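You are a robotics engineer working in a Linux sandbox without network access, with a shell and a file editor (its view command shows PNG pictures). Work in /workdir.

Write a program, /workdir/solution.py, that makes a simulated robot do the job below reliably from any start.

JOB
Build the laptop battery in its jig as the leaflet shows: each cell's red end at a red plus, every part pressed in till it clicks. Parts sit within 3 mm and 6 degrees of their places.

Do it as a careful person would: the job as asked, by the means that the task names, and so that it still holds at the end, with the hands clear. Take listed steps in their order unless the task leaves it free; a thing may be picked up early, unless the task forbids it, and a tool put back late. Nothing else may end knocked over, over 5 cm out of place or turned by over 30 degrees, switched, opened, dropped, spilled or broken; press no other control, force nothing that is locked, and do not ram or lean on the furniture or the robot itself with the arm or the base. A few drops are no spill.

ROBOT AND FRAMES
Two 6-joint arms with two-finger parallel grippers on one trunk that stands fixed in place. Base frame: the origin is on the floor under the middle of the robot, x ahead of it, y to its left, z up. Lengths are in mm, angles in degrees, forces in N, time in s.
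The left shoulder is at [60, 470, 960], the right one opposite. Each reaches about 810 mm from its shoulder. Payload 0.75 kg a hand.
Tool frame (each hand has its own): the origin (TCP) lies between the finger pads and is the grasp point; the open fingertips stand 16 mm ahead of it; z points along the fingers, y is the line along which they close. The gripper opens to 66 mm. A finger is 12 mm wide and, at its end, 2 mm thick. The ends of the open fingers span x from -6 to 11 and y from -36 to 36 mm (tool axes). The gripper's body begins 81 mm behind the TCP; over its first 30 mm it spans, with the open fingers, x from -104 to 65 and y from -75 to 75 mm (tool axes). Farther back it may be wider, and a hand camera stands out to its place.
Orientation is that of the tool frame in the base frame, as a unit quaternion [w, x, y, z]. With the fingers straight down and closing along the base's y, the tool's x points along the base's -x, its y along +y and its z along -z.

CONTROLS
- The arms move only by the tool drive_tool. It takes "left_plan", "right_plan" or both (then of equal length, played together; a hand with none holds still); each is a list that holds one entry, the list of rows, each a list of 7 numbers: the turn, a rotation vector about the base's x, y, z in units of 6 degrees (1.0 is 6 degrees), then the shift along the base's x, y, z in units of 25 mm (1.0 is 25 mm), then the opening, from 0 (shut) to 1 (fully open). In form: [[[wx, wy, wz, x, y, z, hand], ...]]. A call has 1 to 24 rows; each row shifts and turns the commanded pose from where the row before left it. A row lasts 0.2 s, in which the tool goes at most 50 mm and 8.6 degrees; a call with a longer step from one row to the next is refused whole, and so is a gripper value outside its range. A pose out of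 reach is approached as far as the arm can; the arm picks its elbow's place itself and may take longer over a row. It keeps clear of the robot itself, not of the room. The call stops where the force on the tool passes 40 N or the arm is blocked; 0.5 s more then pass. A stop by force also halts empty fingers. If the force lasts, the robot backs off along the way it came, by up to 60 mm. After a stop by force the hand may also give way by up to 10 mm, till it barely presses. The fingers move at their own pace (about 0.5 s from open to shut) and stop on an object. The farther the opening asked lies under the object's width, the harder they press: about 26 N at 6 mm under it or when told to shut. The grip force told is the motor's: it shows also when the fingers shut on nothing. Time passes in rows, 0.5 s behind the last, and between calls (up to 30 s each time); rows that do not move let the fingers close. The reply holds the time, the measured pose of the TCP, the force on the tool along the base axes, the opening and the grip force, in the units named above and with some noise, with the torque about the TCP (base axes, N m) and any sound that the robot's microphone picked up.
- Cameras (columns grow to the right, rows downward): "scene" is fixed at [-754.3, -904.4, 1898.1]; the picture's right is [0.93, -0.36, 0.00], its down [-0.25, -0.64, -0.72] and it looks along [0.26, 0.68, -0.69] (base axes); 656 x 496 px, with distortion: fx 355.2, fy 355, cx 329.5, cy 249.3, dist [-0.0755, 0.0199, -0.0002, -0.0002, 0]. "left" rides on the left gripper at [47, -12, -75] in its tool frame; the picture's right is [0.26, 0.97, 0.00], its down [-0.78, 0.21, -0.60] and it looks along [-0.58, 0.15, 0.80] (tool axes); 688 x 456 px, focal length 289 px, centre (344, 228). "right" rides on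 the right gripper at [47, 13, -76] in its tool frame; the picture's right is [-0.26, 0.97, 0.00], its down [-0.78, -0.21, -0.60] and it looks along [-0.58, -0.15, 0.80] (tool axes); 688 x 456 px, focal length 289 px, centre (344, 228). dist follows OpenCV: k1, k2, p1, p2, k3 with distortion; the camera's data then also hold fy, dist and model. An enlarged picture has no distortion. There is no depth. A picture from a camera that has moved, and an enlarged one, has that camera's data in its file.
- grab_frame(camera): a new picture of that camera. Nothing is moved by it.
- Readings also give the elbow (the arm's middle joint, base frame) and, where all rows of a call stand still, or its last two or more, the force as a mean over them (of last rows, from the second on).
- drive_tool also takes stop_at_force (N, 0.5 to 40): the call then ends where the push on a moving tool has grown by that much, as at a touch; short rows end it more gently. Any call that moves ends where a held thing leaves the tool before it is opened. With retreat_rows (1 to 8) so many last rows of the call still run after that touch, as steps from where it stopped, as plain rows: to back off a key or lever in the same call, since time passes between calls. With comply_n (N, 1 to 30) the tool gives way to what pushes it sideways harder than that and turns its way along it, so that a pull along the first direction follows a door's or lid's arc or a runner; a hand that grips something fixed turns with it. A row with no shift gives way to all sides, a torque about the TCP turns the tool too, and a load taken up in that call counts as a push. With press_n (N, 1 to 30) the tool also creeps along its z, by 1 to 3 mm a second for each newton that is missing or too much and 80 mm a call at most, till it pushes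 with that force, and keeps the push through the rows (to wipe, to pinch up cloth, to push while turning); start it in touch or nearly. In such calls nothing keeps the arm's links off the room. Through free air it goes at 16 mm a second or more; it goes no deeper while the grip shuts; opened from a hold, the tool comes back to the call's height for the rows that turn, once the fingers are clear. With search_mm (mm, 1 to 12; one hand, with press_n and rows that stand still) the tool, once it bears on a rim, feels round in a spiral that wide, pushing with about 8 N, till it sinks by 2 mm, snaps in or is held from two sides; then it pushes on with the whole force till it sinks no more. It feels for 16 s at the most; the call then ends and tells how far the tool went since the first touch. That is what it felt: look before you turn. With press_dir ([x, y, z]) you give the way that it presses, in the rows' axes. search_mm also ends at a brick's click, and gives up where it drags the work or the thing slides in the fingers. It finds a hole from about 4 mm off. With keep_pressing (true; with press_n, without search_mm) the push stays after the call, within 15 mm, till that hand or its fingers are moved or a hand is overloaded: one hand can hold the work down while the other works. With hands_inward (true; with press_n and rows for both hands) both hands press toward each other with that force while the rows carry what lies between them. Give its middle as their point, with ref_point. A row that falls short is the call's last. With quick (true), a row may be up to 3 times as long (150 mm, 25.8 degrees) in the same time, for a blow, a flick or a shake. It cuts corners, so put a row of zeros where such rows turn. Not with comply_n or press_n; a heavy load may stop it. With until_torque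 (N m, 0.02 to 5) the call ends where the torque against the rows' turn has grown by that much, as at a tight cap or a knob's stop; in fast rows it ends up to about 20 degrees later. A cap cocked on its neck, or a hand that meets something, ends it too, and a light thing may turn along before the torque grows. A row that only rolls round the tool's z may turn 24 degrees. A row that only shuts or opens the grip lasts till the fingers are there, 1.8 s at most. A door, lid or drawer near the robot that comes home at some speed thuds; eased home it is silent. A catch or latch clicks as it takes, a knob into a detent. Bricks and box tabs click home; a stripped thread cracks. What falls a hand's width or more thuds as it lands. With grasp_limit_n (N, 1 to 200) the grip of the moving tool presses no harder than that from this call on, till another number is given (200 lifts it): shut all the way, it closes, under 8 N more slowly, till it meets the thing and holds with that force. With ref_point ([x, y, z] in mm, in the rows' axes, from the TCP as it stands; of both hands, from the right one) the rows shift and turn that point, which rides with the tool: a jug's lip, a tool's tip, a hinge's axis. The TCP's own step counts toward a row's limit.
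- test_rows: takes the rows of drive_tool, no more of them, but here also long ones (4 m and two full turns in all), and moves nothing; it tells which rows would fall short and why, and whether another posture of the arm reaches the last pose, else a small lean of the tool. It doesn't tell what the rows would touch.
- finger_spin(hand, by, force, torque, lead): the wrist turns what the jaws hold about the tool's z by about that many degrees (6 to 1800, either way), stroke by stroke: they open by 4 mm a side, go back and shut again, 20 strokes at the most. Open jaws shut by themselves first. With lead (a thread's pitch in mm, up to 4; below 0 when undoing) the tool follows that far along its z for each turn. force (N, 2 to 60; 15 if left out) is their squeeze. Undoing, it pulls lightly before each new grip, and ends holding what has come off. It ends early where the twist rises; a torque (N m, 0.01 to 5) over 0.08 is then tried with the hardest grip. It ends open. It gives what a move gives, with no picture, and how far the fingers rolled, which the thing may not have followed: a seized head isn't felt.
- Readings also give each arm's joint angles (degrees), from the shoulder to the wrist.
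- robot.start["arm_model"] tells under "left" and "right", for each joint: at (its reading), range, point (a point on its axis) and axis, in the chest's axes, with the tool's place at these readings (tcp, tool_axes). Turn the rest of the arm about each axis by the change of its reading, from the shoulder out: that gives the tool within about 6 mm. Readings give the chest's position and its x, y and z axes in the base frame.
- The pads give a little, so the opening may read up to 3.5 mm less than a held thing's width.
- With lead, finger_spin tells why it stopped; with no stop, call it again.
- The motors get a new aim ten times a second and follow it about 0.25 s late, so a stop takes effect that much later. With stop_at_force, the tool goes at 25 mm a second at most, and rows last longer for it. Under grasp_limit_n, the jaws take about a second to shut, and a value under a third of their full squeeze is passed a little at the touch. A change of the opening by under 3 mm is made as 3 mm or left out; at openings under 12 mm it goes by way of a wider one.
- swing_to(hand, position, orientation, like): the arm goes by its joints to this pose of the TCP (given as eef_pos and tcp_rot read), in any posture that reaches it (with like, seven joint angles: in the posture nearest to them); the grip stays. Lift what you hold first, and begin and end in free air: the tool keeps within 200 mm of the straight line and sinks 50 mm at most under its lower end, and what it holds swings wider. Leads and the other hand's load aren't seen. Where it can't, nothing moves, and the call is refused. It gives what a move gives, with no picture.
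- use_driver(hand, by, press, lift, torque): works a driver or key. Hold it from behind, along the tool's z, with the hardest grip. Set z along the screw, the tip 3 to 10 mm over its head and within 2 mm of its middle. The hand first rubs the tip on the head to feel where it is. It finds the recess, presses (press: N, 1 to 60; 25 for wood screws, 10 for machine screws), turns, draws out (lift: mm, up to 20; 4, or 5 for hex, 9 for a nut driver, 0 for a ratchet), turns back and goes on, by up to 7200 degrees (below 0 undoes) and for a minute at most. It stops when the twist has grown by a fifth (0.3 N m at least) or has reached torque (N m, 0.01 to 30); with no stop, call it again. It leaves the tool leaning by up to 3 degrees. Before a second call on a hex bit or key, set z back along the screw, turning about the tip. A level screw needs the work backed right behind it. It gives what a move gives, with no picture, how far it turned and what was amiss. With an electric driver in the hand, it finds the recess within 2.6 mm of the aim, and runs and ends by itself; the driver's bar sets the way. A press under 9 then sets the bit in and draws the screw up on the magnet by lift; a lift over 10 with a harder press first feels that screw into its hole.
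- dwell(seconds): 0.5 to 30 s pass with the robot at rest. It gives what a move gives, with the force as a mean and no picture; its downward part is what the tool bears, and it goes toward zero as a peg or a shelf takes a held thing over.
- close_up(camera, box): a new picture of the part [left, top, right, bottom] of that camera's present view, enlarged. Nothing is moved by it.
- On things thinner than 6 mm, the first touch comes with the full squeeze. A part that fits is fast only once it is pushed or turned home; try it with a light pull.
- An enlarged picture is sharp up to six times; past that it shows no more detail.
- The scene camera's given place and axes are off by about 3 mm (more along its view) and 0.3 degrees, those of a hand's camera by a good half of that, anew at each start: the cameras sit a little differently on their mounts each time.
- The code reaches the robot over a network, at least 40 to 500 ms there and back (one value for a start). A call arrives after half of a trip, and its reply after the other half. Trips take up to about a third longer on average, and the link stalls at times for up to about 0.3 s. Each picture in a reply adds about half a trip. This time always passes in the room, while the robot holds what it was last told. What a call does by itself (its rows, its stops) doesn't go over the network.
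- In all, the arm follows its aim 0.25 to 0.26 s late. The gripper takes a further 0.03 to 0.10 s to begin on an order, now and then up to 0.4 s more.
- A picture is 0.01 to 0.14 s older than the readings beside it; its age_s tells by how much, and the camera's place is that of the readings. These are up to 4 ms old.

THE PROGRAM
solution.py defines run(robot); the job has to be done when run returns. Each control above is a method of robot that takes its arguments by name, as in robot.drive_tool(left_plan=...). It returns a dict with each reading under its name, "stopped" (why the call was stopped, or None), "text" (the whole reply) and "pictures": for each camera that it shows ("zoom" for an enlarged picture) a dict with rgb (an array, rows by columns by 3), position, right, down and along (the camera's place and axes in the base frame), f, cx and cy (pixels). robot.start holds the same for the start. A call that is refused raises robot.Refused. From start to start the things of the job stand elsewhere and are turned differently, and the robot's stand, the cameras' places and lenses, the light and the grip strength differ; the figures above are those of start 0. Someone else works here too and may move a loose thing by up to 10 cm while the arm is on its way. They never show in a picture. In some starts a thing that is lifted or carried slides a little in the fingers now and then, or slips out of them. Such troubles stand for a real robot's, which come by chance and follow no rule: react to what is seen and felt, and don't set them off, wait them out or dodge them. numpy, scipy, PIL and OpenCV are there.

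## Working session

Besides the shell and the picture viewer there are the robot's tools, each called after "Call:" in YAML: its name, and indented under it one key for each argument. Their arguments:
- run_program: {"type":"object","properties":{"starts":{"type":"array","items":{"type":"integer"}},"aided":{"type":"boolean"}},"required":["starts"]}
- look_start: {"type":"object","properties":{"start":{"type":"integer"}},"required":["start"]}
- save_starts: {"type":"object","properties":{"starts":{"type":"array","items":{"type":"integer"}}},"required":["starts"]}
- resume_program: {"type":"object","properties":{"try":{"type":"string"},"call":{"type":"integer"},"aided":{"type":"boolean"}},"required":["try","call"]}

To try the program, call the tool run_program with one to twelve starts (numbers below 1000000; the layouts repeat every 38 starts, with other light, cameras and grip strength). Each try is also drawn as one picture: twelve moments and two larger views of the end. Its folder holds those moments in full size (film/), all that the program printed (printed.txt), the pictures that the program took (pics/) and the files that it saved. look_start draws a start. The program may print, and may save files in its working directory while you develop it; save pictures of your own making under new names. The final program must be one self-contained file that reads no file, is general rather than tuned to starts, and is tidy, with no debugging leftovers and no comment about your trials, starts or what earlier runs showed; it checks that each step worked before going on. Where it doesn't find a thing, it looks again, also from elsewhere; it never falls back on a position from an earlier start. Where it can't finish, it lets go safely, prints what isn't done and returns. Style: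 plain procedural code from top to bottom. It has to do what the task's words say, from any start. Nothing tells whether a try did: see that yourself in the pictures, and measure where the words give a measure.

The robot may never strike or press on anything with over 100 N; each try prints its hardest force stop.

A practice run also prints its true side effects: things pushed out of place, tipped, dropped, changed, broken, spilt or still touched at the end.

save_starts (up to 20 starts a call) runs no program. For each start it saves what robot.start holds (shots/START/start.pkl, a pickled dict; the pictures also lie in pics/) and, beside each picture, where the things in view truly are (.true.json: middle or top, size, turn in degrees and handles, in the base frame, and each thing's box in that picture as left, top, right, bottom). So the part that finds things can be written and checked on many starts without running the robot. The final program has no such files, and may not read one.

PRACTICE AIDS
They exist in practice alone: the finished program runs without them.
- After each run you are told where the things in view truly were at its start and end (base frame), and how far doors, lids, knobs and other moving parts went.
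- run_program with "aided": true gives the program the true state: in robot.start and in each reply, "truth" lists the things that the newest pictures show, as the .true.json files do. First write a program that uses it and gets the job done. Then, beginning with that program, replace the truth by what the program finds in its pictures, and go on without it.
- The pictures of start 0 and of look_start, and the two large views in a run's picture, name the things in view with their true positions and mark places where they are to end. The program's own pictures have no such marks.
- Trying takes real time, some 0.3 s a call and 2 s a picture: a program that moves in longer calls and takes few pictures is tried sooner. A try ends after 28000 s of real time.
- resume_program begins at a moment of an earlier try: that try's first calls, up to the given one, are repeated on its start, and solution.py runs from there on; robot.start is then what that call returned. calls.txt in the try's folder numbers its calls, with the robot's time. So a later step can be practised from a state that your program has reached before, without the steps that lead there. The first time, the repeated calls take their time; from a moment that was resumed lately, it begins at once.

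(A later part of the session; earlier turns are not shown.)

```bash
cd /workdir && f(){ echo "#### $1"; awk -v a=$2 -v b=$3 '$1>=a && $1<=b' runs/030_start$1/trace.txt | grep -vE "  look|spot|settle|shell" | cut -c1-200; }; f 15 715 765; f 16 700 740; f 1 90 135; f 8 98 135; f 8 200 245
```

```text
#### 15
717    held first_grasp share 0.98 seen 343 sur 0.1 paint 0.70/0.65 w 55.4 d [-0.57 -0.17 -0.19] [-0.11  0.12 -0.1 ] at [ 97.48 -51.27  37.04] true [98, -51, 37] 91.0/0
717 PLAN lid [ 97.48 -51.27  37.04] 1.2 r w56 tip[0, 31, -1] a[-0.0, 0.0, -1.0]
720    held first_grasp share 0.98 seen 343 sur 0.1 paint 0.67/0.58 w 55.4 d [-0.38 -0.2  -0.19] [-0.12  0.11 -0.07] at [-1.37  1.94 41.25] true [-1, 2, 41] -90.0/0
734      lower want [-0. -0.  5.] is [ 0.32 -0.38 -0.07  1.15  1.21 10.22] F [1.4 2.9 4.3]
735      lower want [-0.  -0.  -1.5] is [ 0.64 -0.6  -0.09  2.19  2.25  9.7 ] F [1.1 2.5 9.6]
737    held grasp share 0.97 seen 343 sur 1.7 paint 0.66/0.55 w 55.4 d [-0.38 -0.7  -0.16] [-0.15  0.08 -0.4 ] at [ 2.27  2.44 28.55] true [3, 2, 28] -90.0/0
737 in 9.125210780191582
738 PLAN lid [ 1.94  2.13 41.75] 0.9 r w56 tip[0, 31, -1] a[-0.0, 0.0, -1.0]
740    held first_grasp share 0.98 seen 343 sur 0.0 paint 0.65/0.55 w 55.4 d [ 0.08 -0.12  0.  ] [-0.    0.   -0.02] at [ 0.33  1.02 39.61] true [1, 1, 39] -90.0/0
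751      lower want [ 0. -0.  5.] is [ 0.05  0.12 -0.11 -0.35  0.17  4.97] F [-0.4  0.6  2.6]
752      lower want [ 0.  -0.  -1.5] is [ 0.19 -0.02 -0.13  0.32  0.56  1.81] F [0.1 0.3 5. ]
754    held grasp share 0.97 seen 343 sur 0.1 paint 0.63/0.48 w 55.4 d [ 0.13 -0.25  0.01] [-0.01  0.   -0.12] at [ 0.49  0.71 20.15] true [1, 0, 20] -90.0/0
754 in 1.0267001968744154
755      push 5.0 tip [ 0.57 31.56 19.51] F [-1.  -1.7  6.8]
756      push 9.5 tip [ 0.79 31.5  19.38] F [ 7.4 11.  12.4]
757      push 14.0 tip [ 0.74 31.36 19.21] F [ 5.8 10.6 14.2]
758      push 18.5 tip [ 0.61 31.62 18.61] F [-6.7 -7.5 16. ]
759      push 23.0 tip [ 0.59 31.55 18.61] F [-1.4 -0.6 19.5]
765    seen lid share 0.95 seen 330 sur 2.5 paint 0.79/0.61 [-0.1  -0.06  0.07  0.92  0.25 19.31] true [1, 0, 20] -90.0/0
765 off 1.4928143367316173 True False 0
#### 16
700    held first_grasp share 1.00 seen 234 sur 0.2 paint 0.73/0.50 w 55.6 d [0.75 0.   0.09] [-0.22  0.09  0.06] at [-1.76 -0.09 38.99] true [-2, 0, 39] -90.0/0
714      lower want [0. 0. 5.] is [ 0.13 -0.14 -0.05 -0.99  0.7   7.  ] F [-4.   5.3  4.9]
715      lower want [ 0.   0.  -1.5] is [ 0.12 -0.29  0.01 -0.69  0.44  6.61] F [-6.7  9.7 12.3]
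717    held grasp share 1.00 seen 234 sur 0.6 paint 0.69/0.43 w 55.6 d [0.7  0.31 0.07] [-0.17  0.08 -0.13] at [-0.78  0.48 25.31] true [-1, 1, 25] -90.0/1
717 in 5.670291446364515
718 PLAN lid [-1.1   1.04 40.93] 0.0 l w56 tip[0, -30, 0] a[0.0, -0.0, -1.0]
720    held first_grasp share 0.99 seen 235 sur 0.0 paint 0.70/0.53 w 55.6 d [-0.16 -0.   -0.03] [-0.1  -0.01  0.02] at [ 1.1  -1.26 42.06] true [1, -2, 41] -90.0/1
731      lower want [-0.  0.  5.] is [-0.06  0.03  0.07 -0.41  0.09  5.71] F [ 0.4 -0.1  2.6]
732      lower want [-0.   0.  -1.5] is [-0.13 -0.03  0.07  0.1  -0.31  1.65] F [0.8 0.2 5.3]
734    held grasp share 0.98 seen 234 sur 1.4 paint 0.67/0.40 w 55.6 d [-0.21  0.47  0.01] [-0.03  0.03 -0.23] at [ 0.35 -0.62 20.18] true [0, -1, 20] -90.0/0
734 in 1.0937324154861392
735      push 5.0 tip [  0.18 -30.8   20.32] F [ 1.7 -0.6  7.7]
736      push 9.5 tip [ -0.09 -30.66  20.07] F [-0.1  1.3 11. ]
737      push 14.0 tip [ -0.37 -30.65  19.73] F [-1.6  4.2 14.7]
738      push 18.5 tip [ -0.61 -30.38  19.35] F [-2.8  4.5 16.4]
739      push 23.0 tip [ -0.58 -30.51  19.04] F [ 2.1 -3.4 18.2]
#### 1
90    held first_grasp share 0.88 seen 164 sur 0.2 paint 0.27/0.25 w 4.0 d [ 0.46 -0.38  0.2 ] [0.17 0.15 0.23] at [22.69 -2.   40.84] true [23, -2, 41] 90.0/6
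107      lower want [ 2.86 -2.25  3.99] is [ 3.32 -0.18  0.12  1.48 -1.49  7.79] F [ 2.  -0.5  7.3]
108      lower want [ 0.  -0.5 -1.5] is [-0.2  -0.28 -0.03  1.56 -1.77  5.08] F [ 3.3 -4.4 11.3]
110    held grasp share 0.88 seen 162 sur 1.0 paint 0.37/0.19 w 4.0 d [ 0.7  -0.43 -0.08] [ 0.1  -0.03  0.21] at [22.36 -1.72 17.06] true [23, -2, 16] -90.0/4
110 in 5.751519272250863
111 PLAN controller [22.64 -2.22 35.39] 0.1 l w5 tip[0, 32, 1] a[-0.0, 0.0, -1.0]
113    held first_grasp share 0.85 seen 163 sur 0.2 paint 0.37/0.19 w 4.0 d [ 0.44 -0.71 -0.12] [ 0.1  -0.05  0.19] at [21.65  3.36 38.98] true [22, 3, 38] -90.0/3
124      lower want [ 2.86 -2.25  3.99] is [ 3.24  0.38  0.25  0.34 -0.4   3.81] F [-0.1 -1.2  3.3]
125   !! ['heard: snap'] None left [ 22.33 -32.76  12.2 ] [ 4.6 -6.   8.2]
125      lower want [ 0.  -0.5 -1.5] is [ 0.29  0.01  0.08  0.31 -0.37 -0.81] F [ 4.6 -6.   8.2]
131    seen controller share 0.81 seen 170 sur 0.6 paint 0.65/0.44 [  0.58  -0.04 180.    22.2   -0.46  12.23] true [23, 0, 12] -90.0/0
131 off 0.06804557615150837 True True 0
131 ========= controller [22.  0. 12.] cpu 23 t 268.0
#### 8
102    held first_grasp share 0.96 seen 140 sur 0.5 paint 0.25/0.31 w 3.8 d [-0.84  0.    0.53] [-0.21  0.57  0.01] at [-86.23  70.76  70.21] true [-86, 71, 70] 134.0/73
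102 PLAN controller [-86.23  70.76  70.21] 0.9 l w5 tip[0, 30, 1] a[0.0, -0.3, -1.0]
105    held first_grasp share 0.75 seen 151 sur 4.1 paint 0.27/0.25 w 3.8 d [-3.43 -0.2   0.06] [ 0.5   1.08 -0.04] at [21.32 -4.65 39.12] true [22, -4, 39] 90.0/6
105    held grasp share 0.84 seen 137 sur 5.3 paint 0.27/0.25 w 3.8 d [-7.08 -0.06 -1.05] [ 1.12  1.43 -1.44] at [20.95 -4.74 40.64] true [22, -4, 39] 90.0/6
105    held grasp share 0.89 seen 126 sur 0.4 paint 0.27/0.25 w 3.8 d [-3.12  0.15  0.05] [ 0.87  0.77 -1.59] at [21.6  -4.45 40.7 ] true [22, -4, 39] 90.0/6
113      lower want [-2.86  2.25  3.99] is [-3.43 -0.15 -0.21  0.23  0.4   8.93] F [-11.4  10.9   7.9]
114      lower want [0.  0.5 2. ] is [-0.51  0.03 -0.11  0.53 -0.14  6.98] F [-10.9  11.6   6.8]
116    held grasp share 0.78 seen 149 sur 1.4 paint 0.27/0.25 w 3.8 d [-3.08 -0.15 -0.04] [ 0.69  0.89 -0.04] at [22.73 -0.27 18.82] true [23, 0, 19] 90.0/2
116 in 5.42199495441459
117 PLAN controller [22.07 -0.64 35.57] 1.0 l w5 tip[0, 31, 0] a[0.1, -0.3, -1.0]
119    held first_grasp share 0.91 seen 144 sur 1.5 paint 0.27/0.25 w 3.8 d [ 2.17 -0.49  0.66] [-0.19 -0.21  0.3 ] at [24.33 -1.62 40.04] true [25, -1, 41] 90.0/7
127      lower want [-2.87  2.25  3.99] is [-3.07 -0.09 -0.04 -0.34  1.11  5.26] F [-9.5  9.5  2.7]
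128      lower want [-0.   0.5  2. ] is [ 0.01 -0.12 -0.19 -0.23  0.27  1.77] F [-8.6  8.5  1.9]
130    held grasp share 0.92 seen 143 sur 0.1 paint 0.27/0.25 w 3.8 d [ 2.23 -0.47  0.74] [-0.24 -0.21  0.26] at [21.73 -0.6  13.66] true [22, 0, 14] 90.0/1
130 in 0.9465557325824944
135    seen controller share 0.87 seen 160 sur 0.3 paint 0.68/0.44 [-0.11  0.33 -0.24 22.2   0.06 12.22] true [22, 0, 13] 90.0/0
135 off 0.46774271077030916 True False 0
#### 8
203    held first_grasp share 0.95 seen 59 sur 0.4 paint 0.33/0.86 w 9.9 d [ 0.56 -0.23  0.72] [-0.02  0.1  -0.16] at [-87.49  69.01  64.27] true [-87, 69, 64] 147.0/68
203 PLAN connector [-87.49  69.01  64.27] 0.0 l w11 tip[0, 10, 4] a[-0.0, -0.3, -1.0]
206    held first_grasp share 1.00 seen 59 sur 0.5 paint 0.64/0.73 w 9.9 d [ 0.95 -0.67  0.56] [0.04 0.03 0.02] at [35.67 -1.05 42.81] true [36, -1, 43] 90.0/1
220      lower want [0. 0. 9.] is [-0.06 -0.07  0.12  0.72  0.7   9.97] F [ 1.8 -2.7  3.3]
221      lower want [ 0.   0.  -1.5] is [-0.12  0.    0.14  0.86  0.57  4.61] F [-1.7  1.9  8.9]
223    held grasp share 0.98 seen 48 sur 0.0 paint 0.76/0.77 w 9.9 d [ 0.93 -0.68  0.52] [0.02 0.02 0.01] at [37.67  0.57 16.23] true [38, 1, 17] 91.0/1
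223 in 4.827564269024606
224      push 5.0 tip [37.74 10.2  20.16] F [-0.2  0.7 10.5]
225   !! ['heard: snap'] None left [36.28 10.02 15.03] [ 2.1 -2.4  9.1]
225      push 9.5 tip [36.28 10.02 15.03] F [ 2.1 -2.4  9.1]
231    seen connector share 1.00 seen 36 sur 0.1 paint 0.81/0.82 [-0.01 -0.    0.13 36.93  0.08 11.66] true [37, 0, 12] 91.0/0
231 off 0.05665937454396921 True True 0
231 ========= connector [37.   0.  11.5] cpu 39 t 470.2
238    seen plate share 0.78 seen 92 sur 0.8 paint 0.64/0.95 [  -6.16   -6.41  -89.95  -39.89 -176.12    8.88] true [-40, -175, 9] -90.0/0
240    seen plate share 0.80 seen 251 sur 4.3 paint 0.67/1.00 [  -1.15   -2.    -90.37  -39.93 -175.33    9.54] true [-40, -175, 9] -90.0/0
240 off 144.40516958632287 False False 0
240 PLAN plate [ -39.93 -175.33    9.54] 0.1 r w4 tip[0, 5, 1] a[0.0, -0.0, -1.0]
243    pick share 0.89 seen 164 sur 0.2 paint 0.60/0.95 [ -39.82 -175.36    9.44] true [-40, -175, 9] -90.0/0
```

```bash
cd /workdir && ls && wc -l src/*.py && cat build.sh sm.sh ed.py && cat src/a_geometry.py src/b_arm.py
```

```text
ba0.py
ba1.pkl
ba1.py
ba2.pkl
ba2.py
ba3.pkl
ba3.py
build.sh
cams0.pkl
col.py
dev.py
ed.py
fing.py
fing2.py
fing3.pkl
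fing3.py
fing4.pkl
fing4.py
fric.pkl
geo.py
inst.pkl
kin.py
lay.py
lib.py
mdl.py
mont.py
pics
plot.py
pm.py
pm2.py
pm3.py
runs
shots
sm.sh
solution.py
src
src_bak1
src_bak2
src_bak3
start0
t1.py
t10.py
t11.py
t12.py
t13.py
t14.py
t15.py
t16.py
t17.py
t18.py
t19.py
t2.py
t20.py
t21.py
t22.py
t23.py
t24.py
t3.py
t4.py
t5.py
t6.py
t7.py
t8.py
t9.py
x1.py
x2.py
x3.py
x4.py
x5.py
x6.py
xc.py
xe.py
xlid.py
  177 src/a_geometry.py
  237 src/b_arm.py
  138 src/c_models.py
  153 src/d_vision.py
  257 src/e_look.py
  320 src/f_find.py
  214 src/g_plan.py
  326 src/h_handle.py
   72 src/i_main.py
 1894 total
#!/bin/bash
cat "$@" > solution.py && python -c "import ast;ast.parse(open('solution.py').read())"
#!/bin/bash
# short summary of a run's trace
for d in runs/$1*; do echo "#### $d"; grep -E "=====|!!|TRAVEL|GONE|missed|put down|draw|^[0-9]+ in [3-9]" $d/trace.txt | cut -c1-${2:-150}; done
B,C,D,E,F,G,H,I=['/workdir/src/'+x for x in('b_arm.py','c_models.py','d_vision.py','e_look.py','f_find.py','g_plan.py','h_handle.py','i_main.py')]
def sub(f,a,b,n=1):
    s=open(f).read(); assert s.count(a)>=1,(f,a); assert n==0 or s.count(a)==n,(f,a,s.count(a)); open(f,'w').write(s.replace(a,b))
def cut(f,a,b,new):
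    s=open(f).read(); i=s.index(a); j=s.index(b,i) if b else len(s); open(f,'w').write(s[:i]+new+s[j:])
import itertools
import re

import cv2
import numpy as np
from scipy.spatial.transform import Rotation

UP = np.array([0.0, 0.0, 1.0])


# ---------------------------------------------------------------- poses

def turn(v):
    return Rotation.from_rotvec(v).as_matrix()


def turn_of(R):
    return Rotation.from_matrix(R).as_rotvec()


def euler(axes, degrees):
    return Rotation.from_euler(axes, degrees, degrees=True).as_matrix()


def frame(R=np.eye(3), p=(0, 0, 0)):
    T = np.zeros(np.broadcast_shapes(np.shape(R)[:-2], np.shape(p)[:-1]) + (4, 4))
    T[..., :3, :3], T[..., :3, 3], T[..., 3, 3] = R, p, 1
    return T


def inv(T):
    return np.linalg.inv(T)


def apply(T, X):
    """The points X moved by the pose T, or by each of several poses."""
    X = np.asarray(X, float)
    return X @ np.swapaxes(T[..., :3, :3], -1, -2) + (T[..., None, :3, 3] if X.ndim > 1 else T[..., :3, 3])


def pose_of(d):
    """The pose given by six numbers: a rotation vector and a shift."""
    return frame(turn(d[..., :3]), d[..., 3:])


def numbers_of(T):
    return np.concatenate([turn_of(T[..., :3, :3]), T[..., :3, 3]], -1)


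def shifted(T, by):
    return frame(p=by) @ T


def backed(T, mm):
    return T @ frame(p=-mm * UP)


def gap(A, B):
    """How far two poses lie apart, in mm and in degrees."""
    d = numbers_of(inv(A) @ B)
    return np.linalg.norm(d[..., 3:], axis=-1), np.degrees(np.linalg.norm(d[..., :3], axis=-1))


def between(A, B, shares):
    d = np.outer(shares, numbers_of(inv(A) @ B))
    return A @ pose_of(d)


def unit(v):
    return v / np.maximum(np.linalg.norm(v, axis=-1, keepdims=True), 1e-9)


def doubt(degrees, mm):
    """The covariance of a pose that may be off by about so much about and along each axis."""
    return np.diag(np.r_[np.radians(np.broadcast_to(degrees, 3)), np.broadcast_to(mm, 3)] ** 2)


# ---------------------------------------------------------------- solids

def loft(a, b, drawn=True):
    """A convex solid between two rings of points: its bounding planes and its edges with their two faces."""
    a, b = np.array(a, float), np.array(b, float)
    a2, b2 = np.roll(a, -1, 0), np.roll(b, -1, 0)
    middle = (a.mean(0) + b.mean(0)) / 2
    normals = unit(np.vstack([np.cross(b2 - a, b - a2), np.cross(a, a2).sum(0), np.cross(b, b2).sum(0)]))
    on = np.vstack([(a + b + a2 + b2) / 4, a.mean(0), b.mean(0)])
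    normals *= np.sign(((on - middle) * normals).sum(1))[:, None]
    side, caps = normals[:-2], [np.tile(n, (len(a), 1)) for n in normals[-2:]]
    edges = np.vstack([np.stack([a, a2, side, caps[0]], 1), np.stack([b, b2, side, caps[1]], 1),
                       np.stack([a, b, side, np.roll(side, 1, 0)], 1)])
    return {"planes": np.c_[normals, (normals * on).sum(1)], "edges": edges if drawn else edges[:0],
            "corners": np.vstack([a, b])}


def ring(outline, axis, level):
    return np.insert(np.array(outline, float), axis, level, axis=1)


def prism(outline, axis, low, high, drawn=True):
    return loft(ring(outline, axis, low), ring(outline, axis, high), drawn)


def rectangle(x, y):
    return [(x[0], y[0]), (x[1], y[0]), (x[1], y[1]), (x[0], y[1])]


def circle(r, n=20, centre=(0, 0)):
    t = np.arange(n) * 2 * np.pi / n
    return np.c_[np.cos(t), np.sin(t)] * r + centre


def box(x, y, z, drawn=True):
    return prism(rectangle(x, y), 2, *z, drawn)


def decal(outline, axis, level, facing=1):
    """A flat printed shape: edges that hide nothing."""
    a = ring(outline, axis, level)
    n = np.tile(np.eye(3)[axis] * facing, (len(a), 1))
    return {"planes": None, "edges": np.stack([a, np.roll(a, -1, 0), n, n], 1), "corners": a}


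def moved(solids, T):
    out = []
    for s in solids:
        e = s["edges"] @ T[:3, :3].T
        e[:, :2] += T[:3, 3]
        planes = s["planes"]
        if planes is not None:
            n = planes[:, :3] @ T[:3, :3].T
            planes = np.c_[n, planes[:, 3] + n @ T[:3, 3]]
        out.append({"planes": planes, "edges": e, "corners": apply(T, s["corners"])})
    return out


def hidden(X, eye, solids, grow=-0.05):
    """Which of the points X are hidden from the eye by the solids."""
    out = np.zeros(len(X), bool)
    d = X - eye
    for s in solids:
        if s["planes"] is None:
            continue
        n = s["planes"][:, :3]
        room = s["planes"][:, 3] + grow - n @ eye
        speed = d @ n.T
        t = room / np.where(np.abs(speed) < 1e-9, 1e-9, speed)
        enter = np.where(speed < 0, t, 0).max(1)
        leave = np.where(speed >= 0, t, 1).min(1)
        out |= np.maximum(enter, 0) < np.minimum(leave, 1)
    return out


def clearance(X, solids, most=12.0):
    """For each point about how far it lies outside the solids; below zero if inside one."""
    flat = X.reshape(-1, 3)
    out = np.full(len(flat), float(most))
    low, high = flat.min(0, initial=np.inf), flat.max(0, initial=-np.inf)
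    for s in solids:
        a, b = s["corners"].min(0) - most, s["corners"].max(0) + most
        if s["planes"] is None or (a > high).any() or (b < low).any():
            continue
        near = np.flatnonzero((flat[:, 2] < b[2]) & (flat[:, 1] > a[1]) & (flat[:, 1] < b[1])
                              & (flat[:, 0] > a[0]) & (flat[:, 0] < b[0]))
        out[near] = np.minimum(out[near], (flat[near] @ s["planes"][:, :3].T - s["planes"][:, 3]).max(1))
    return out.reshape(X.shape[:-1])


def skin(solids, step):
    """Points about a step apart on the edges and the side faces of the solids."""
    points = []
    for s in solids:
        a, b = np.split(s["corners"], 2)
        for p, q, r, t in zip(a, np.roll(a, -1, 0), b, np.roll(b, -1, 0)):
            for u in np.linspace(0, 1, 2 + int(np.linalg.norm(r - p) / step)):
                start, end = p + u * (r - p), q + u * (t - q)
                points.append(np.linspace(start, end, 1 + int(np.linalg.norm(end - start) / step), endpoint=False))
    return np.vstack(points)


# ---------------------------------------------------------------- arms
# All work is done in the jig's frame: origin on the board under the middle of the shell, x toward the
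# connector's pocket, z up. Each arm learns from its pictures where its readings put it in that frame.

GIVE = np.array([0.3, 0.16, 0.15, 0.55, 0.55, 0.55])      # degrees a joint yields for each N m
STICK = np.array([0.31, 0.8, 0.42, 0.13, 0.08, 0.3])      # degrees a joint stays behind its aim
RUN_UP = np.array([0.3, 0.3, 0.5, 0.6, 0.5, 0.8])         # degrees a joint needs to get going
WEIGHT = np.array([6.3, 3.8, 1.0])                        # N m of upper arm, forearm and hand when level
JOINT_ERROR = np.array([1.5, 0.8, 1.0, 2.8, 1.8, 3.2])    # degrees a joint may truly be off its reading
DRIFT = doubt(0.1, 0.3)                                   # what those errors leave unexplained
WIDEST = 66.0
TIP = 15.9                                                # how far the fingertips stand ahead of the TCP
TIPS = np.array([3.5, 0, TIP])                            # their middle in the tool's frame


def new_arm(start, hand):
    model = start["arm_model"][hand]
    points = np.array(model["point"] + [model["tcp"]])[[1, 3, 5, 7]] + start["chest position"]
    spans = np.diff(points, axis=0)
    lengths = np.linalg.norm(spans, axis=1)
    mirror = model["axis"][0][2]
    heading = np.radians(model["at"][0] * mirror)
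    slant = np.degrees(np.arctan2(spans[0] @ (np.cos(heading), np.sin(heading), 0), spans[0, 2]))
    limits = np.delete(np.array(model["range"]), 2, axis=0)
    low, high = limits[:, 0] + 8, limits[:, 1] - 8
    low[2:5], high[1], high[3] = (26, -135, 14), limits[1, 1] - 2.5, 135
    errors = np.zeros((18, 18))
    errors[:6, :6], errors[6:12, 6:12], errors[12:, 12:] = doubt((0.6, 0.6, 8), (60, 60, 6)), np.diag(JOINT_ERROR ** 2), DRIFT
    arm = {"hand": hand, "shoulder": points[0], "lengths": lengths, "bend": slant - model["at"][1],
           "signs": np.array([mirror, 1, 1, mirror, 1, mirror]), "low": low, "high": high,
           "play": np.zeros(6), "opening": WIDEST, "base": frame(p=(-420, 0, -748)),
           "errors": np.zeros(18), "doubt": errors, "holds": None, "clicks": 0}
    take_readings(arm, start)
    arm["seen_at"] = arm["q"]
    return arm


def link_axes(arm, q):
    """The directions of upper arm, forearm and tool, and the tool's rotation, for joint angles in degrees."""
    upper = euler("ZY", np.stack([q[..., 0], q[..., 1] + arm["bend"]], -1))
    fore = euler("ZY", np.stack([q[..., 0], q[..., 1] + q[..., 2]], -1))
    tool = fore @ euler("ZYZ", q[..., 3:])
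    return np.stack([upper[..., 2], fore[..., 2], tool[..., 2]], -2), tool


def forward(arm, q):
    axes, R = link_axes(arm, q)
    return frame(R, arm["shoulder"] + arm["lengths"] @ axes)


def backward(arm, T):
    """The joint angles for tool poses; a pose that is too far away gives a straight elbow."""
    upper, fore, tool = arm["lengths"]
    x, y, z = np.moveaxis(T[..., :3, 3] - tool * T[..., :3, 2] - arm["shoulder"], -1, 0)
    fold = np.arccos(np.clip((x * x + y * y + z * z - upper ** 2 - fore ** 2) / (2 * upper * fore), -1, 1))
    slant = np.arctan2(np.hypot(x, y), z) - np.arctan2(fore * np.sin(fold), upper + fore * np.cos(fold))
    heading = np.arctan2(y, x)
    W = np.swapaxes(euler("ZY", np.degrees(np.stack([heading, slant + fold], -1))), -1, -2) @ T[..., :3, :3]
    q = np.stack([heading, slant, fold, np.arctan2(W[..., 1, 2], W[..., 0, 2]),
                  np.arccos(np.clip(W[..., 2, 2], -1, 1)), np.arctan2(W[..., 2, 1], -W[..., 2, 0])], -1)
    return np.degrees(q) + np.array([0, -1, 1, 0, 0, 0]) * arm["bend"]


def jacobian(arm, q):
    """Turn (rad) and shift (mm) of the tool along the base's axes for a degree of each joint."""
    T, moves = forward(arm, q), forward(arm, q + 0.01 * np.eye(6))
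    return np.c_[turn_of(moves[:, :3, :3] @ T[:3, :3].T), moves[:, :3, 3] - T[:3, 3]].T / 0.01


def sag(arm, q):
    """How far each joint hangs from its aim under the arm's weight."""
    energy = link_axes(arm, q + np.vstack([np.zeros(6), 0.01 * np.eye(6)]))[0][..., 2] @ WEIGHT
    return -GIVE * np.degrees(energy[1:] - energy[0]) / 0.01


def take_readings(arm, reply):
    """Note the opening and the joint angles, sharpened by the more finely given pose of the tool."""
    hand = arm["hand"]
    q = np.delete(np.array(reply[hand + "_joint angles"]), 2) * arm["signs"]
    read = frame(Rotation.from_quat(np.roll(reply[hand + "_tcp_rot"], -1)).as_matrix(), reply[hand + "_eef_pos"])
    T = forward(arm, q)
    miss = np.r_[turn_of(read[:3, :3] @ T[:3, :3].T), read[:3, 3] - T[:3, 3]]
    weights = np.r_[[1200] * 3, [12] * 3]
    J = jacobian(arm, q) * weights[:, None]
    arm["q"] = q + np.linalg.solve(J.T @ J + 600 * np.eye(6), J.T @ (miss * weights))
    arm["width"], arm["grip"] = reply[hand + "_width"], reply[hand + "_grip_force"]
    arm["force"] = np.array(reply.get(hand + "_mean force", reply[hand + "_contact_force"]))


def base_pose(arm):
    return pose_of(arm["errors"][:6]) @ arm["base"]


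def tool_pose(arm, q=None, errors=None):
    """Where the tool truly is in the jig's frame."""
    q = arm["q"] if q is None else q
    e = arm["errors"] if errors is None else errors
    return pose_of(e[..., :6]) @ arm["base"] @ forward(arm, q + e[..., 6:12]) @ pose_of(e[..., 12:])


def joints_for(arm, T):
    """The readings at which the tool truly stands at T."""
    e = arm["errors"]
    return backward(arm, inv(base_pose(arm)) @ T @ inv(pose_of(e[12:]))) - e[6:12]


def reach_to(arm, point):
    return np.linalg.norm((apply(base_pose(arm), arm["shoulder"]) - point)[:2])


def strain(arm, q):
    """How awkward postures are: nothing well within the joints' ranges, infinite outside them."""
    room = np.minimum(q - arm["low"], arm["high"] - q)
    return np.where((room > 0).all(-1), (np.clip(1 - room / (22, 12, 22, 22, 22, 22), 0, 1) ** 2).sum(-1), np.inf)


def carry(arm):
    if arm["holds"]:
        arm["holds"]["T"] = tool_pose(arm) @ arm["grasp"]


def listen(arm, reply):
    """Count the clicks that were heard."""
    arm["clicks"] += len(re.findall(r"snap|click", " ".join(re.findall(r"heard.*", reply["text"]))))


def clicks_heard(arms):
    return sum(arm["clicks"] for arm in arms)


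def take_replies(arm, replies):
    """Note the readings and the sounds. Tells why the move was stopped, if it was."""
    for each in (arm["other"], arm):
        take_readings(each, replies[-1])
        carry(each)
    for reply in replies:
        listen(arm, reply)
    trace("replies", arm, replies)
    return replies[-1]["stopped"]


def drive(robot, arm, aims, **options):
    """Lead the motors' aims through these joint angles and wait for the arm to come to rest."""
    poses = forward(arm, np.array(aims))
    steps = np.c_[np.degrees(turn_of(poses[1:, :3, :3] @ np.swapaxes(poses[:-1, :3, :3], 1, 2))),
                  np.diff(poses[:, :3, 3], axis=0)]
    rows = []
    for step in steps:
        pieces = 1 + int(max(np.linalg.norm(step[:3]) / 8.4, np.linalg.norm(step[3:]) / 48))
        rows += [step / pieces / (6, 6, 6, 25, 25, 25)] * pieces
    rows = [[*map(float, row), arm["opening"] / WIDEST] for row in rows + [np.zeros(6)] * 3]
    replies = []
    while rows and not (replies and replies[-1]["stopped"]):
        replies.append(robot.drive_tool(**{arm["hand"] + "_plan": [rows[:24]]}, **options))
        rows = rows[24:]
    return take_replies(arm, replies)


def follow(robot, arm, path, **options):
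    """Take the joints along a path, aiming ahead of them by their sag and their friction."""
    before, play = arm["q"], arm["play"]
    aims = [before - sag(arm, before) + play]
    for q, step in zip(path, np.diff([before, *path], axis=0)):
        play = np.clip(play + STICK * step / 0.05, -STICK, STICK)
        aims.append(q - sag(arm, q) + play)
    stopped = drive(robot, arm, aims, **options)
    slack = np.clip(aims[-1] + sag(arm, arm["q"]) - arm["q"], -STICK, STICK)
    dragged = (np.abs(arm["q"] - before) > 0.06) & (np.abs(play) > 0.99 * STICK)
    arm["play"] = np.where(dragged, play, slack)
    if stopped:
        arm["play"] = sag(arm, arm["q"])
    return stopped


def line(arm, start, goal, mm=30.0):
    """The joint path that takes the tool straight from one pose to another, so many mm a row."""
    far, turned = gap(start, goal)
    rows = 1 + int(max(far / mm, turned * 4 / mm))
    return joints_for(arm, between(start, goal, np.arange(1, rows + 1) / rows))


def move(robot, arm, goal, mm=20.0, **options):
    return follow(robot, arm, line(arm, tool_pose(arm), goal, mm), **options)


def swing(robot, arm, q, play):
    """Set the motors' aims outright, which is finer than rows are, to lie beyond the joint angles q by play."""
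    before, aim = arm["q"] - sag(arm, arm["q"]) + arm["play"], q - sag(arm, q) + play
    T = forward(arm, aim)
    try:
        reply = robot.swing_to(hand=arm["hand"], position=T[:3, 3].tolist(),
                               orientation=np.roll(Rotation.from_matrix(T[:3, :3]).as_quat(), 1).tolist(),
                               like=np.insert(aim * arm["signs"], 2, 0).tolist())
        stopped = take_replies(arm, [reply])
    except robot.Refused:
        trace("refused", arm, aim)
        stopped = drive(robot, arm, [before, aim])
    arm["play"] = sag(arm, arm["q"]) + (0 if stopped else aim - arm["q"])
    return stopped


def rest(robot, arm):
    """Let the joints creep to a standstill."""
    take_replies(arm, [robot.dwell(seconds=0.5)])


def settle(robot, arm, goal, onward, within, size=20.0):
    """Rehearse the last stretch until the tool stops at goal, heading for onward. Tells the play to go on with."""
    q, way = joints_for(arm, goal), onward[:3, 3] - goal[:3, 3]
    step, way = (joints_for(arm, onward) - q) * 9 / np.linalg.norm(way), unit(way)
    sides, trim = np.where(step < 0, -1, 1), np.zeros(6)
    via = q - sides * np.maximum(np.abs(step), RUN_UP)
    for gain in (0.8, 0.5, 0.4, 0.3):
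        swing(robot, arm, via, trim - sides * STICK)
        swing(robot, arm, q, trim + sides * STICK)
        rest(robot, arm)
        miss = numbers_of(inv(frame(p=goal[:3, 3])) @ tool_pose(arm) @ frame(goal[:3, :3].T))
        trace("settle", miss)
        if np.linalg.norm(np.r_[miss[:3] * size, miss[3:] - 0.6 * (miss[3:] @ way) * way]) < within:
            break
        trim = trim + gain * np.clip(q - arm["q"], -0.8, 0.8)
    return trim + sides * STICK


def pushing(arm, q, force):
    """The play beyond the joint angles q at which the fingertips push straight down with this force."""
    down = -force * UP
    wrench = np.r_[np.cross(forward(arm, q)[:3, :3] @ TIPS, down), down]
    return GIVE * np.degrees(jacobian(arm, q).T @ wrench) / 1000


def set_fingers(robot, arm, opening):
    arm["opening"] = float(np.clip(opening, 0, WIDEST))
    rows = [[0, 0, 0, 0, 0, 0, arm["opening"] / WIDEST]] * 4
    return take_replies(arm, [robot.drive_tool(**{arm["hand"] + "_plan": [rows]})])
```

```bash
cd /workdir && cat src/c_models.py src/d_vision.py
```

```text
# ---------------------------------------------------------------- the jig, the parts and the hand

def shell_solids():
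    solids = [box((-28, 28), (-117, 117), (-1, 3), False), box((28, 31), (-15.9, 15.9), (0, 8)),
              prism([(28, 0), (25, 0), (25, 11), (26, 12), (28, 12)], 1, -104.8, 104.8),
              prism([(46, 0), (42.8, 0), (42.8, 8), (44, 9), (46, 9)], 1, -15.9, 15.9)]
    a, b = 6.0, 1.7
    plus = np.array([(a, b), (b, b), (b, a), (-b, a), (-b, b), (-a, b),
                     (-a, -b), (-b, -b), (-b, -a), (b, -a), (b, -b), (a, -b)])
    for x, y, _ in PLUSES:
        solids += [decal(plus + (x, y), 2, 3), decal(rectangle((x - b, x + b), (y + 44 - a, y + 44 + a)), 2, 3)]
    for y in ((-104.8, -37.9), (-33.1, 33.1), (37.9, 104.8)):
        solids.append(prism([(-28, 0), (-25, 0), (-25, 11), (-26, 12), (-28, 12)], 1, *y))
        solids += [prism([(x, 3), (x + 3, 3), (x + 3, 11), (x + 2, 12), (x + 1, 12), (x, 11)], 1, *y) for x in (-6, 16)]
    for s in (-1, 1):
        solids += [box((-28, 28), (s * 104.8, s * 117), (0, 12)), box((19, 25), (s * 60.4, s * 64), (3, 11)),
                   prism([(s * 19, 0), (s * 15.9, 0), (s * 15.9, 8), (s * 17, 9), (s * 19, 9)], 0, 28, 46),
                   prism(circle(2.7, 16, (0, s * 111)), 2, 12, 17)]
    return solids


def fixture_solids():
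    """The board with the jig's corner blocks, the cells' cradles and the holders."""
    solids = [box((-105, 194.5), (-319.7, 319.7), (-8, 0))]
    for s in (-1, 1):
        solids += [box((-56, -24), (y + s * 2.4, y + s * 10.4), (0, 5.5)) for y in (-175, -225)]
        solids.append(box((45 + s * 2.9, 45 + s * 10.9), (-267, -183), (0, 5.5)))
        for t in (-1, 1):
            solids += [box((t * 10, t * 37), (s * 118.5, s * 127), (0, 8)),
                       box((t * 29.6, t * 37), (s * 95, s * 118.5), (0, 8))]
            solids += [box((x + s * 7.1, x + s * 11.9), (y + t * 20, y + t * 28), (0, 2.8))
                       for x in (-50, 0, 50) for y in (180, 270)]
    return solids


def finger_solids(width):
    """The two fingers in the tool's frame, with only those edges that stand out against the background."""
    solids = []
    for s in (-1, 1):
        tip = ring(rectangle((-1.5, 8.6), (width / 2, width / 2 + 1)), 2, TIP)
        root = ring(rectangle((-24.1, 22), (width / 2 + 6, width / 2 + 28.2)), 2, -49.5)
        wedge = loft(tip * (1, s, 1), root * (1, s, 1))
        wedge["edges"] = wedge["edges"][[0, 1, 2, 8, 10]]
        y = s * (width / 2 + 6), s * (width / 2 + 24)
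        solids += [wedge, prism(circle(10.5, 10, (18.3, -52.5)), 1, *y, False), box((-26, 26), y, (-81, -49.5), False)]
    return solids


PLUSES = np.array([(x, y - 22, 3) for x in (-15.5, 6.5) for y in (-71, 0, 71)])
SHELL, FIXTURES = shell_solids(), fixture_solids()
OUTLINE = [box((-28, 28), (-117, 117), (-1, 12), False), box((28, 46), (-19, 19), (-1, 9), False)]
TABLE = [box((-700, 700), (-900, 900), (-60, -8), False)]
BODY = [box((-28, 28), (-75, 75), (-120, -81), False), box((28, 66), (-28, 28), (-110, -69), False),
        box((-106, -28), (-40, 40), (-160, -88), False), box((-42, 42), (-42, 42), (-240, -120), False)]
STAND = [box((-250, 145), (-640, 640), (790, 885), False), box((0, 135), (400, 540), (880, 1010), False),
         box((0, 135), (-540, -400), (880, 1010), False), box((700, 900), (-900, 900), (700, 1060), False)]

GREEN, RED, ORANGE, BLUE, LIGHT, DARK, GROUND, OTHER, COVERED = range(9)


def dots(colour, xs, ys, zs, normal):
    """Points of one colour on a face, each with the face's normal."""
    return [(x, y, z, *normal, colour) for x in xs for y in ys for z in zs]


def halo(x, y, z):
    """Points just outside a box of these half sizes, where the ground should show."""
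    along = np.linspace(-0.8, 0.8, 4) * y
    return [dot for s in (-1, 1) for dot in (dots(GROUND, [s * (x + 6)], along, [0], (s, 0, 0))
                                             + dots(GROUND, [0], along, [s * (z + 6)], (0, 0, s))
                                             + dots(GROUND, [-x / 2, x / 2], [s * (y + 7)], [0], (0, s, 0)))]


def part_kinds():
    """Each part in its own frame, long along y: its shape, its colours, and the print that tells its way round.

    A grip is: closing axis, middle and half sizes of what is pinched, places along y, depths of the fingertips.
    "same" lists the turns that leave a part as it is. "rim" is the height over its seat at which it is free of
    the shell and all that is in it, "drop" the greatest height from which it should be let go, and "proud" the
    height at which it rests until it is pressed. A part that fits closely lengthwise goes in with one end lower
    than the other by "tuck"."""
    round_, half_turn = circle(9, 24), euler("Z", [[0], [180]])
    cell = {"solids": [prism(round_, 1, -32.3, -22.4), prism(round_, 1, -22.4, 32.3)], "half": (9, 32.5, 9),
            "paint": [dot for x, z in round_[::2] for colour, ys in ((RED, (-30, -25)), (GREEN, (-19, -4, 12, 29)))
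                      for dot in dots(colour, [x], ys, [z], (x / 9, 0, z / 9))],
            "key": GREEN, "rolls": (0,), "same": euler("Y", np.arange(0, 360, 15)[:, None]), "rim": 18, "drop": 7, "tuck": 8,
            "grips": [(0, (0, 0, 0), (9, 30, 2.5), (-20, -13, -6, 0, 6, 13, 20), (-2, -0.5, 1, 2.5, 4))]}
    plate = {"solids": [prism([(-2, -9), (2, -9), (2, 5.5), (1.2, 9.2), (-1.2, 9.2), (-2, 5.5)], 1, -20.1, 20.1)],
             "half": (2, 22, 9), "paint": dots(ORANGE, [0], range(-18, 19, 6), [9], UP), "key": ORANGE,
             "rolls": (0, 90), "same": half_turn, "rim": 18, "drop": 4,
             "grips": [(0, (0, 0, -1), (2, 20, 8), (-10, -5, 0, 5, 10), (-8, -6, -4, -2.5, 0, 3)),
                       (1, (0, 0, 0), (2, 21, 9), (0,), (-2, -0.5, 1)),
                       (2, (0, 0, 0), (2, 20, 9), (-10, 0, 10), (-2, -0.5, 1))]}
    controller = {"solids": [box((-0.8, 0.8), (-60, 60), (-9, 9))]
                  + [box((-2.2, 2.2), (y - 6, y + 6), (-7, 7)) for y in (-32, 0, 32)], "half": (2.5, 60, 9),
                  "paint": [], "key": BLUE, "rolls": (90, 0), "same": half_turn, "rim": 9, "drop": 4,
                  "print": ((-0.8, 44.3, 2), (0, 3.2, 0), (0, 0, 3.2), (-1, 0, 0)), "flip": euler("X", 180), "tuck": 12,
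                  "grips": [(2, (0, 0, 0), (1.5, 60, 9), range(-48, 49, 12), (-2.2, -1.2, -0.2, 0.8, 1.6, 2.2, 4))]
                  + [(0, (0, y, 0), (2.5, 6, 7), (-3, 0, 3), (-6, -4.5, -3, -1.5, 1, 4)) for y in (-32, 0, 32)]}
    connector = {"solids": [box((-5.4, 5.4), (-15.4, 15.4), (-8.4, 8.4))], "half": (5.5, 15.5, 8.5), "paint": [],
                 "key": LIGHT, "rolls": (90, 0), "same": half_turn,
                 "print": ((0, 0, 8.5), (0, 11, 0), (3, 0, 0), UP), "flip": euler("Y", 180), "rim": 18, "drop": 2,
                 "grips": [(axis, (0, 0, 0), (5.5, 15.5, 8.5), (0,) if axis == 1 else (-9, 0, 9), np.arange(-6, 5, 1.5))
                           for axis in range(3)]}
    lid = {"solids": [box((-27.9, 27.9), (-116.9, 116.9), (-6.5, 6.5)), decal(rectangle((-22, 22), (-75, 75)), 2, 6.5)],
           "half": (28, 117, 6.5), "key": DARK, "rolls": (0, 180),
           "paint": dots(DARK, (-22, 0, 22), (-110, -83, 83, 110), [6.5], UP)
           + dots(LIGHT, (-18, 18), (-68, -40, -15, 10), [6.5], UP) + dots(LIGHT, [0], (-15, 71), [6.5], UP)
           + dots(DARK, (-22, 22), range(-110, 111, 22), [-6.5], -UP),
           "print": ((-15.5, 45, 6.5), (0, 22, 0), (2.5, 0, 0), UP), "flip": euler("Z", 180), "rim": 10, "drop": 3,
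           "proud": 2,
           "grips": [(0, (0, 0, 0), (28, 117, 6.5), range(-60, 61, 15), (-1, 1, 3, 4.5))]}
    for s in (-1, 1):
        plate["solids"] += [box((-2, 2), (s * 20.1, s * 22), (-9, -0.8)),
                            decal(rectangle((-16.2, 16.2), (-7, 5.2)), 0, s * 2, s)]
        plate["paint"] += (dots(ORANGE, [s * 2], range(-18, 19, 6), [7.2], (s, 0, 0))
                           + dots(ORANGE, [s * 2], (-19, 19), (-3, 2), (s, 0, 0)))
        controller["paint"] += (dots(BLUE, [0], range(-50, 51, 20), [s * 9], (0, 0, s))
                                + dots(BLUE, [s * 0.8], (-56, -46, -21, -11, 11, 21, 46, 56), (-6, 6), (s, 0, 0))
                                + dots(DARK, [s * 2.2], (-35, -29, -3, 3, 29, 35), (-3, 3), (s, 0, 0)))
        connector["paint"] += (dots(LIGHT, [s * 5.5], (-12, -4, 4, 12), (-5.5, 0, 5.5), (s, 0, 0))
                               + dots(LIGHT, (-2.5, 2.5), (-13.8, -7, 0, 7, 13.8), [s * 8.5], (0, 0, s)))
    kinds = {"cell": cell, "plate": plate, "controller": controller, "connector": connector, "lid": lid}
    for kind in kinds.values():
        kind["paint"] = np.array(kind["paint"] + halo(*kind["half"]), float)
        kind["half"] = np.array(kind["half"], float)
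        kind["same"] = frame(kind.get("same", [np.eye(3)]))
    return kinds


KINDS = part_kinds()
STEPS = ([("controller", frame(p=(22, 0, 12))), ("connector", frame(p=(37, 0, 11.5)))]
         + [("plate", frame(euler("Z", 90), (-4.5, y, 12))) for y in (-35.5, 35.5)]
         + [("cell", frame(p=(x, y, 12))) for x in (6.5, -15.5) for y in (-71, 0, 71)]
         + [("lid", frame(p=(0, 0, 18.5)))])
COUNTS = {"lid": 1, "cell": 6, "plate": 2, "controller": 1, "connector": 1}      # the plainest to see first


# ---------------------------------------------------------------- fitting models to pictures

def project(view, X):
    d = apply(inv(view["T"]), X)
    return view["c"] + view["f"] * d[..., :2] / np.maximum(d[..., 2:], 1e-3)


def rays(view, uv):
    uv = (np.asarray(uv, float) - view["c"]) / view["f"]
    return np.concatenate([uv, np.ones(uv.shape[:-1] + (1,))], -1) @ view["T"][:3, :3].T


def on_level(view, uv, z):
    d, eye = rays(view, uv), view["T"][:3, 3]
    return eye + d * ((z - eye[2]) / np.minimum(d[..., 2], -1e-3))[..., None]


def visible(view, X, solids=()):
    """Which points lie in the picture, hidden neither by the solids nor by what covers the view."""
    uv, eye = project(view, X), view["T"][:3, 3]
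    ok = (uv > 3).all(1) & (uv < 2 * view["c"] - 4).all(1) & ((X - eye) @ view["T"][:3, 2] > 20)
    ok[ok] = ~hidden(X[ok], eye, view["covers"], 0.3)
    ok[ok] = ~hidden(X[ok], eye, solids)
    return ok


def edge_points(solids, view, step):
    """Points along the edges of the solids that the view shows, with their directions."""
    e = np.vstack([s["edges"] for s in solids])
    eye = view["T"][:3, 3]
    to_eye = unit(eye - e[:, :2].mean(1))
    f1, f2 = (e[:, 2] * to_eye).sum(1), (e[:, 3] * to_eye).sum(1)
    bend = (e[:, 2] * e[:, 3]).sum(1)
    e = e[np.where((bend > 0.9) & (bend < 0.99999), f1 * f2 < 0, np.maximum(f1, f2) > 0.03)]
    span = e[:, 1] - e[:, 0]
    length, along = np.linalg.norm(span, axis=1), unit(span)
    foot = e[:, 0] + along * np.clip(((eye - e[:, 0]) * along).sum(1), 0, length)[:, None]
    count = np.clip(np.round(length * view["f"] / np.linalg.norm(foot - eye, axis=1) / step), 1, 80).astype(int)
    which = np.repeat(np.arange(len(e)), count)
    share = (np.arange(count.sum()) - (np.cumsum(count) - count)[which] + 0.5) / count[which]
    X = e[which, 0] + span[which] * share[:, None]
    ok = visible(view, X, solids)
    return X[ok], along[which[ok]]


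def edge_normals(view, X, along):
    uv = project(view, X)
    t = unit(project(view, X + 0.1 * along) - uv)
    return uv, np.c_[-t[:, 1], t[:, 0]]


def edge_distances(view):
    """For six directions, each pixel's distance from the nearest edge that runs that way."""
    if "distances" not in view["kept"]:
        smooth = cv2.GaussianBlur(view["tone"], (0, 0), 0.6)
        gx, gy = cv2.Sobel(smooth, -1, 1, 0), cv2.Sobel(smooth, -1, 0, 1)
        channel = (gx ** 2 + gy ** 2).argmax(2)[..., None]
        gx, gy = (np.take_along_axis(g, channel, 2)[..., 0] * 25 for g in (gx, gy))
        edges = cv2.Canny(gx.astype(np.int16), gy.astype(np.int16), 30, 55, L2gradient=True) > 0
        angle = np.arctan2(gy, gx)
        masks = [edges & (np.abs(np.sin(angle - k * np.pi / 6)) < 0.42) for k in range(6)]
        view["kept"]["distances"] = np.stack([cv2.distanceTransform((~m).astype(np.uint8), cv2.DIST_L2, 3)
                                              for m in masks]).clip(0, 99).astype(np.float16)
    return view["kept"]["distances"]


def edge_candidates(view, uv, normal, reach, most=4):
    """For each point the offsets along its normal of the strongest colour steps, and how strong they are."""
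    offsets = np.arange(-reach - 2, reach + 3)
    tangent = np.c_[normal[:, 1], -normal[:, 0]]
    profile = 0
    for aside in (-2, -1, 0, 1, 2):
        at = ((uv + aside * tangent)[:, None] + normal[:, None] * offsets[:, None]).astype(np.float32)
        profile = profile + cv2.remap(view["tone"], at, None, cv2.INTER_LINEAR, borderMode=cv2.BORDER_REPLICATE) / 5
    g = np.linalg.norm(profile[:, 2:] - profile[:, :-2], axis=2)
    before, here, after = g[:, :-2], g[:, 1:-1], g[:, 2:]
    peak = np.where((here >= before) & (here > after), here, 0)
    best = np.argsort(-peak, 1)[:, :most]
    fine = 0.5 * (before - after) / np.minimum(before - 2 * here + after, -1e-6)
    strength = np.take_along_axis(peak, best, 1) ** 2
    return best - reach + np.clip(np.take_along_axis(fine, best, 1), -0.5, 0.5), strength / (strength + 1.0)


def scatter_search(solids, views, cov, tries):
    """Of many small moves drawn at random, the one that lays the solids' edges best on the pictures' edges."""
    rng = np.random.default_rng(0)
    spread = np.linalg.cholesky(cov).T
    parents, sets = np.zeros((1, 6)), []

    def pixels(view, X, d):
        P = apply((inv(view["T"]) @ pose_of(d)), X).astype(np.float32)
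        return P[..., :2] * (np.float32(view["f"]) / np.maximum(P[..., 2:], 1)) + view["c"].astype(np.float32)

    for view in views:
        X, along = edge_points(solids, view, 6.0)
        pick = rng.permutation(len(X))[:300 // len(views)]
        if len(pick) > 8:
            normal = edge_normals(view, X[pick], along[pick])[1]
            way = np.round(np.arctan2(normal[:, 1], normal[:, 0]) * 6 / np.pi).astype(int) % 6
            sway = np.linalg.norm(pixels(view, X[pick], spread) - pixels(view, X[pick], parents), axis=0).mean()
            sets.append((view, X[pick], way, edge_distances(view), sway))
    for share in (1.0, 0.4, 0.18, 0.08) if sets else ():
        draws = parents[rng.integers(len(parents), size=tries)] + rng.normal(size=(tries, 6)) * share
        draws[:len(parents)] = parents
        score = -0.004 * (draws ** 2).sum(1)
        for view, X, way, distance, sway in sets:
            uv = np.round(pixels(view, X, draws @ spread)).astype(np.int32)
            h, w = distance.shape[1:]
            inside = (uv >= 0).all(2) & (uv[..., 0] < w) & (uv[..., 1] < h)
            miss = distance[way, uv[..., 1].clip(0, h - 1), uv[..., 0].clip(0, w - 1)].astype(np.float32)
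            width = max(1.2, 0.3 * share * sway)
            score += np.where(inside, 1 / (1 + (miss / width) ** 2), 0.2).mean(1) / len(sets)
        parents = draws[np.argsort(-score)[:max(3, int(40 * share))]]
    return parents[0] @ spread


def seen_in(view, T):
    """The same view, told in the frame T."""
    back = inv(T)
    return {**view, "T": back @ view["T"], "covers": moved(view["covers"], back)}


def fit(solids, views, T, cov, tries=800):
    """Fit a model's pose to the pictures, starting from T, which is in doubt by cov in the model's own frame.

    Tells the pose, its covariance, the share of the visible edges that were found and how many points were tried."""
    views = [seen_in(view, T) for view in views]
    d = scatter_search(solids, views, cov, tries) if tries else np.zeros(6)
    prior = np.linalg.inv(cov)
    share, seen, A = 0.0, 0, prior
    for reach, widths in ((7, (3, 2.5, 2)), (5, (2, 1.5, 1.2)), (3, (1.2, 1, 0.9, 0.9))):
        placed, rows = moved(solids, pose_of(d)), []
        for view in views:
            X, along = edge_points(placed, view, 5.0)
            if len(X):
                uv, normal = edge_normals(view, X, along)
                G = np.stack([((project(view, X + 0.01 * e) - uv) * normal).sum(1) / 0.01 for e in np.eye(3)], 1)
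                rows.append((np.c_[np.cross(X - d[3:], G), G], *edge_candidates(view, uv, normal, reach)))
        if not rows:
            break
        J, offset, strength = (np.vstack(part) for part in zip(*rows))
        step = np.zeros(6)
        for width in widths:
            weight = strength * np.exp(-0.5 * ((offset - (J @ step)[:, None]) / width) ** 2)
            weight /= weight.sum(1, keepdims=True) + 0.1
            A = 0.15 * (J.T * weight.sum(1)) @ J + prior
            step = np.linalg.solve(A, 0.15 * J.T @ (weight * offset).sum(1) - prior @ d)
        d = np.r_[turn_of(turn(step[:3]) @ turn(d[:3])), d[3:] + step[3:]]
        close = np.abs(offset - (J @ step)[:, None]) < 1.2
        share, seen = float(((strength * close).max(1) > 0.15).mean()), len(J)
    return {"T": T @ pose_of(d), "cov": np.linalg.inv(A), "share": share, "seen": seen, "surprise": d @ prior @ d}
```

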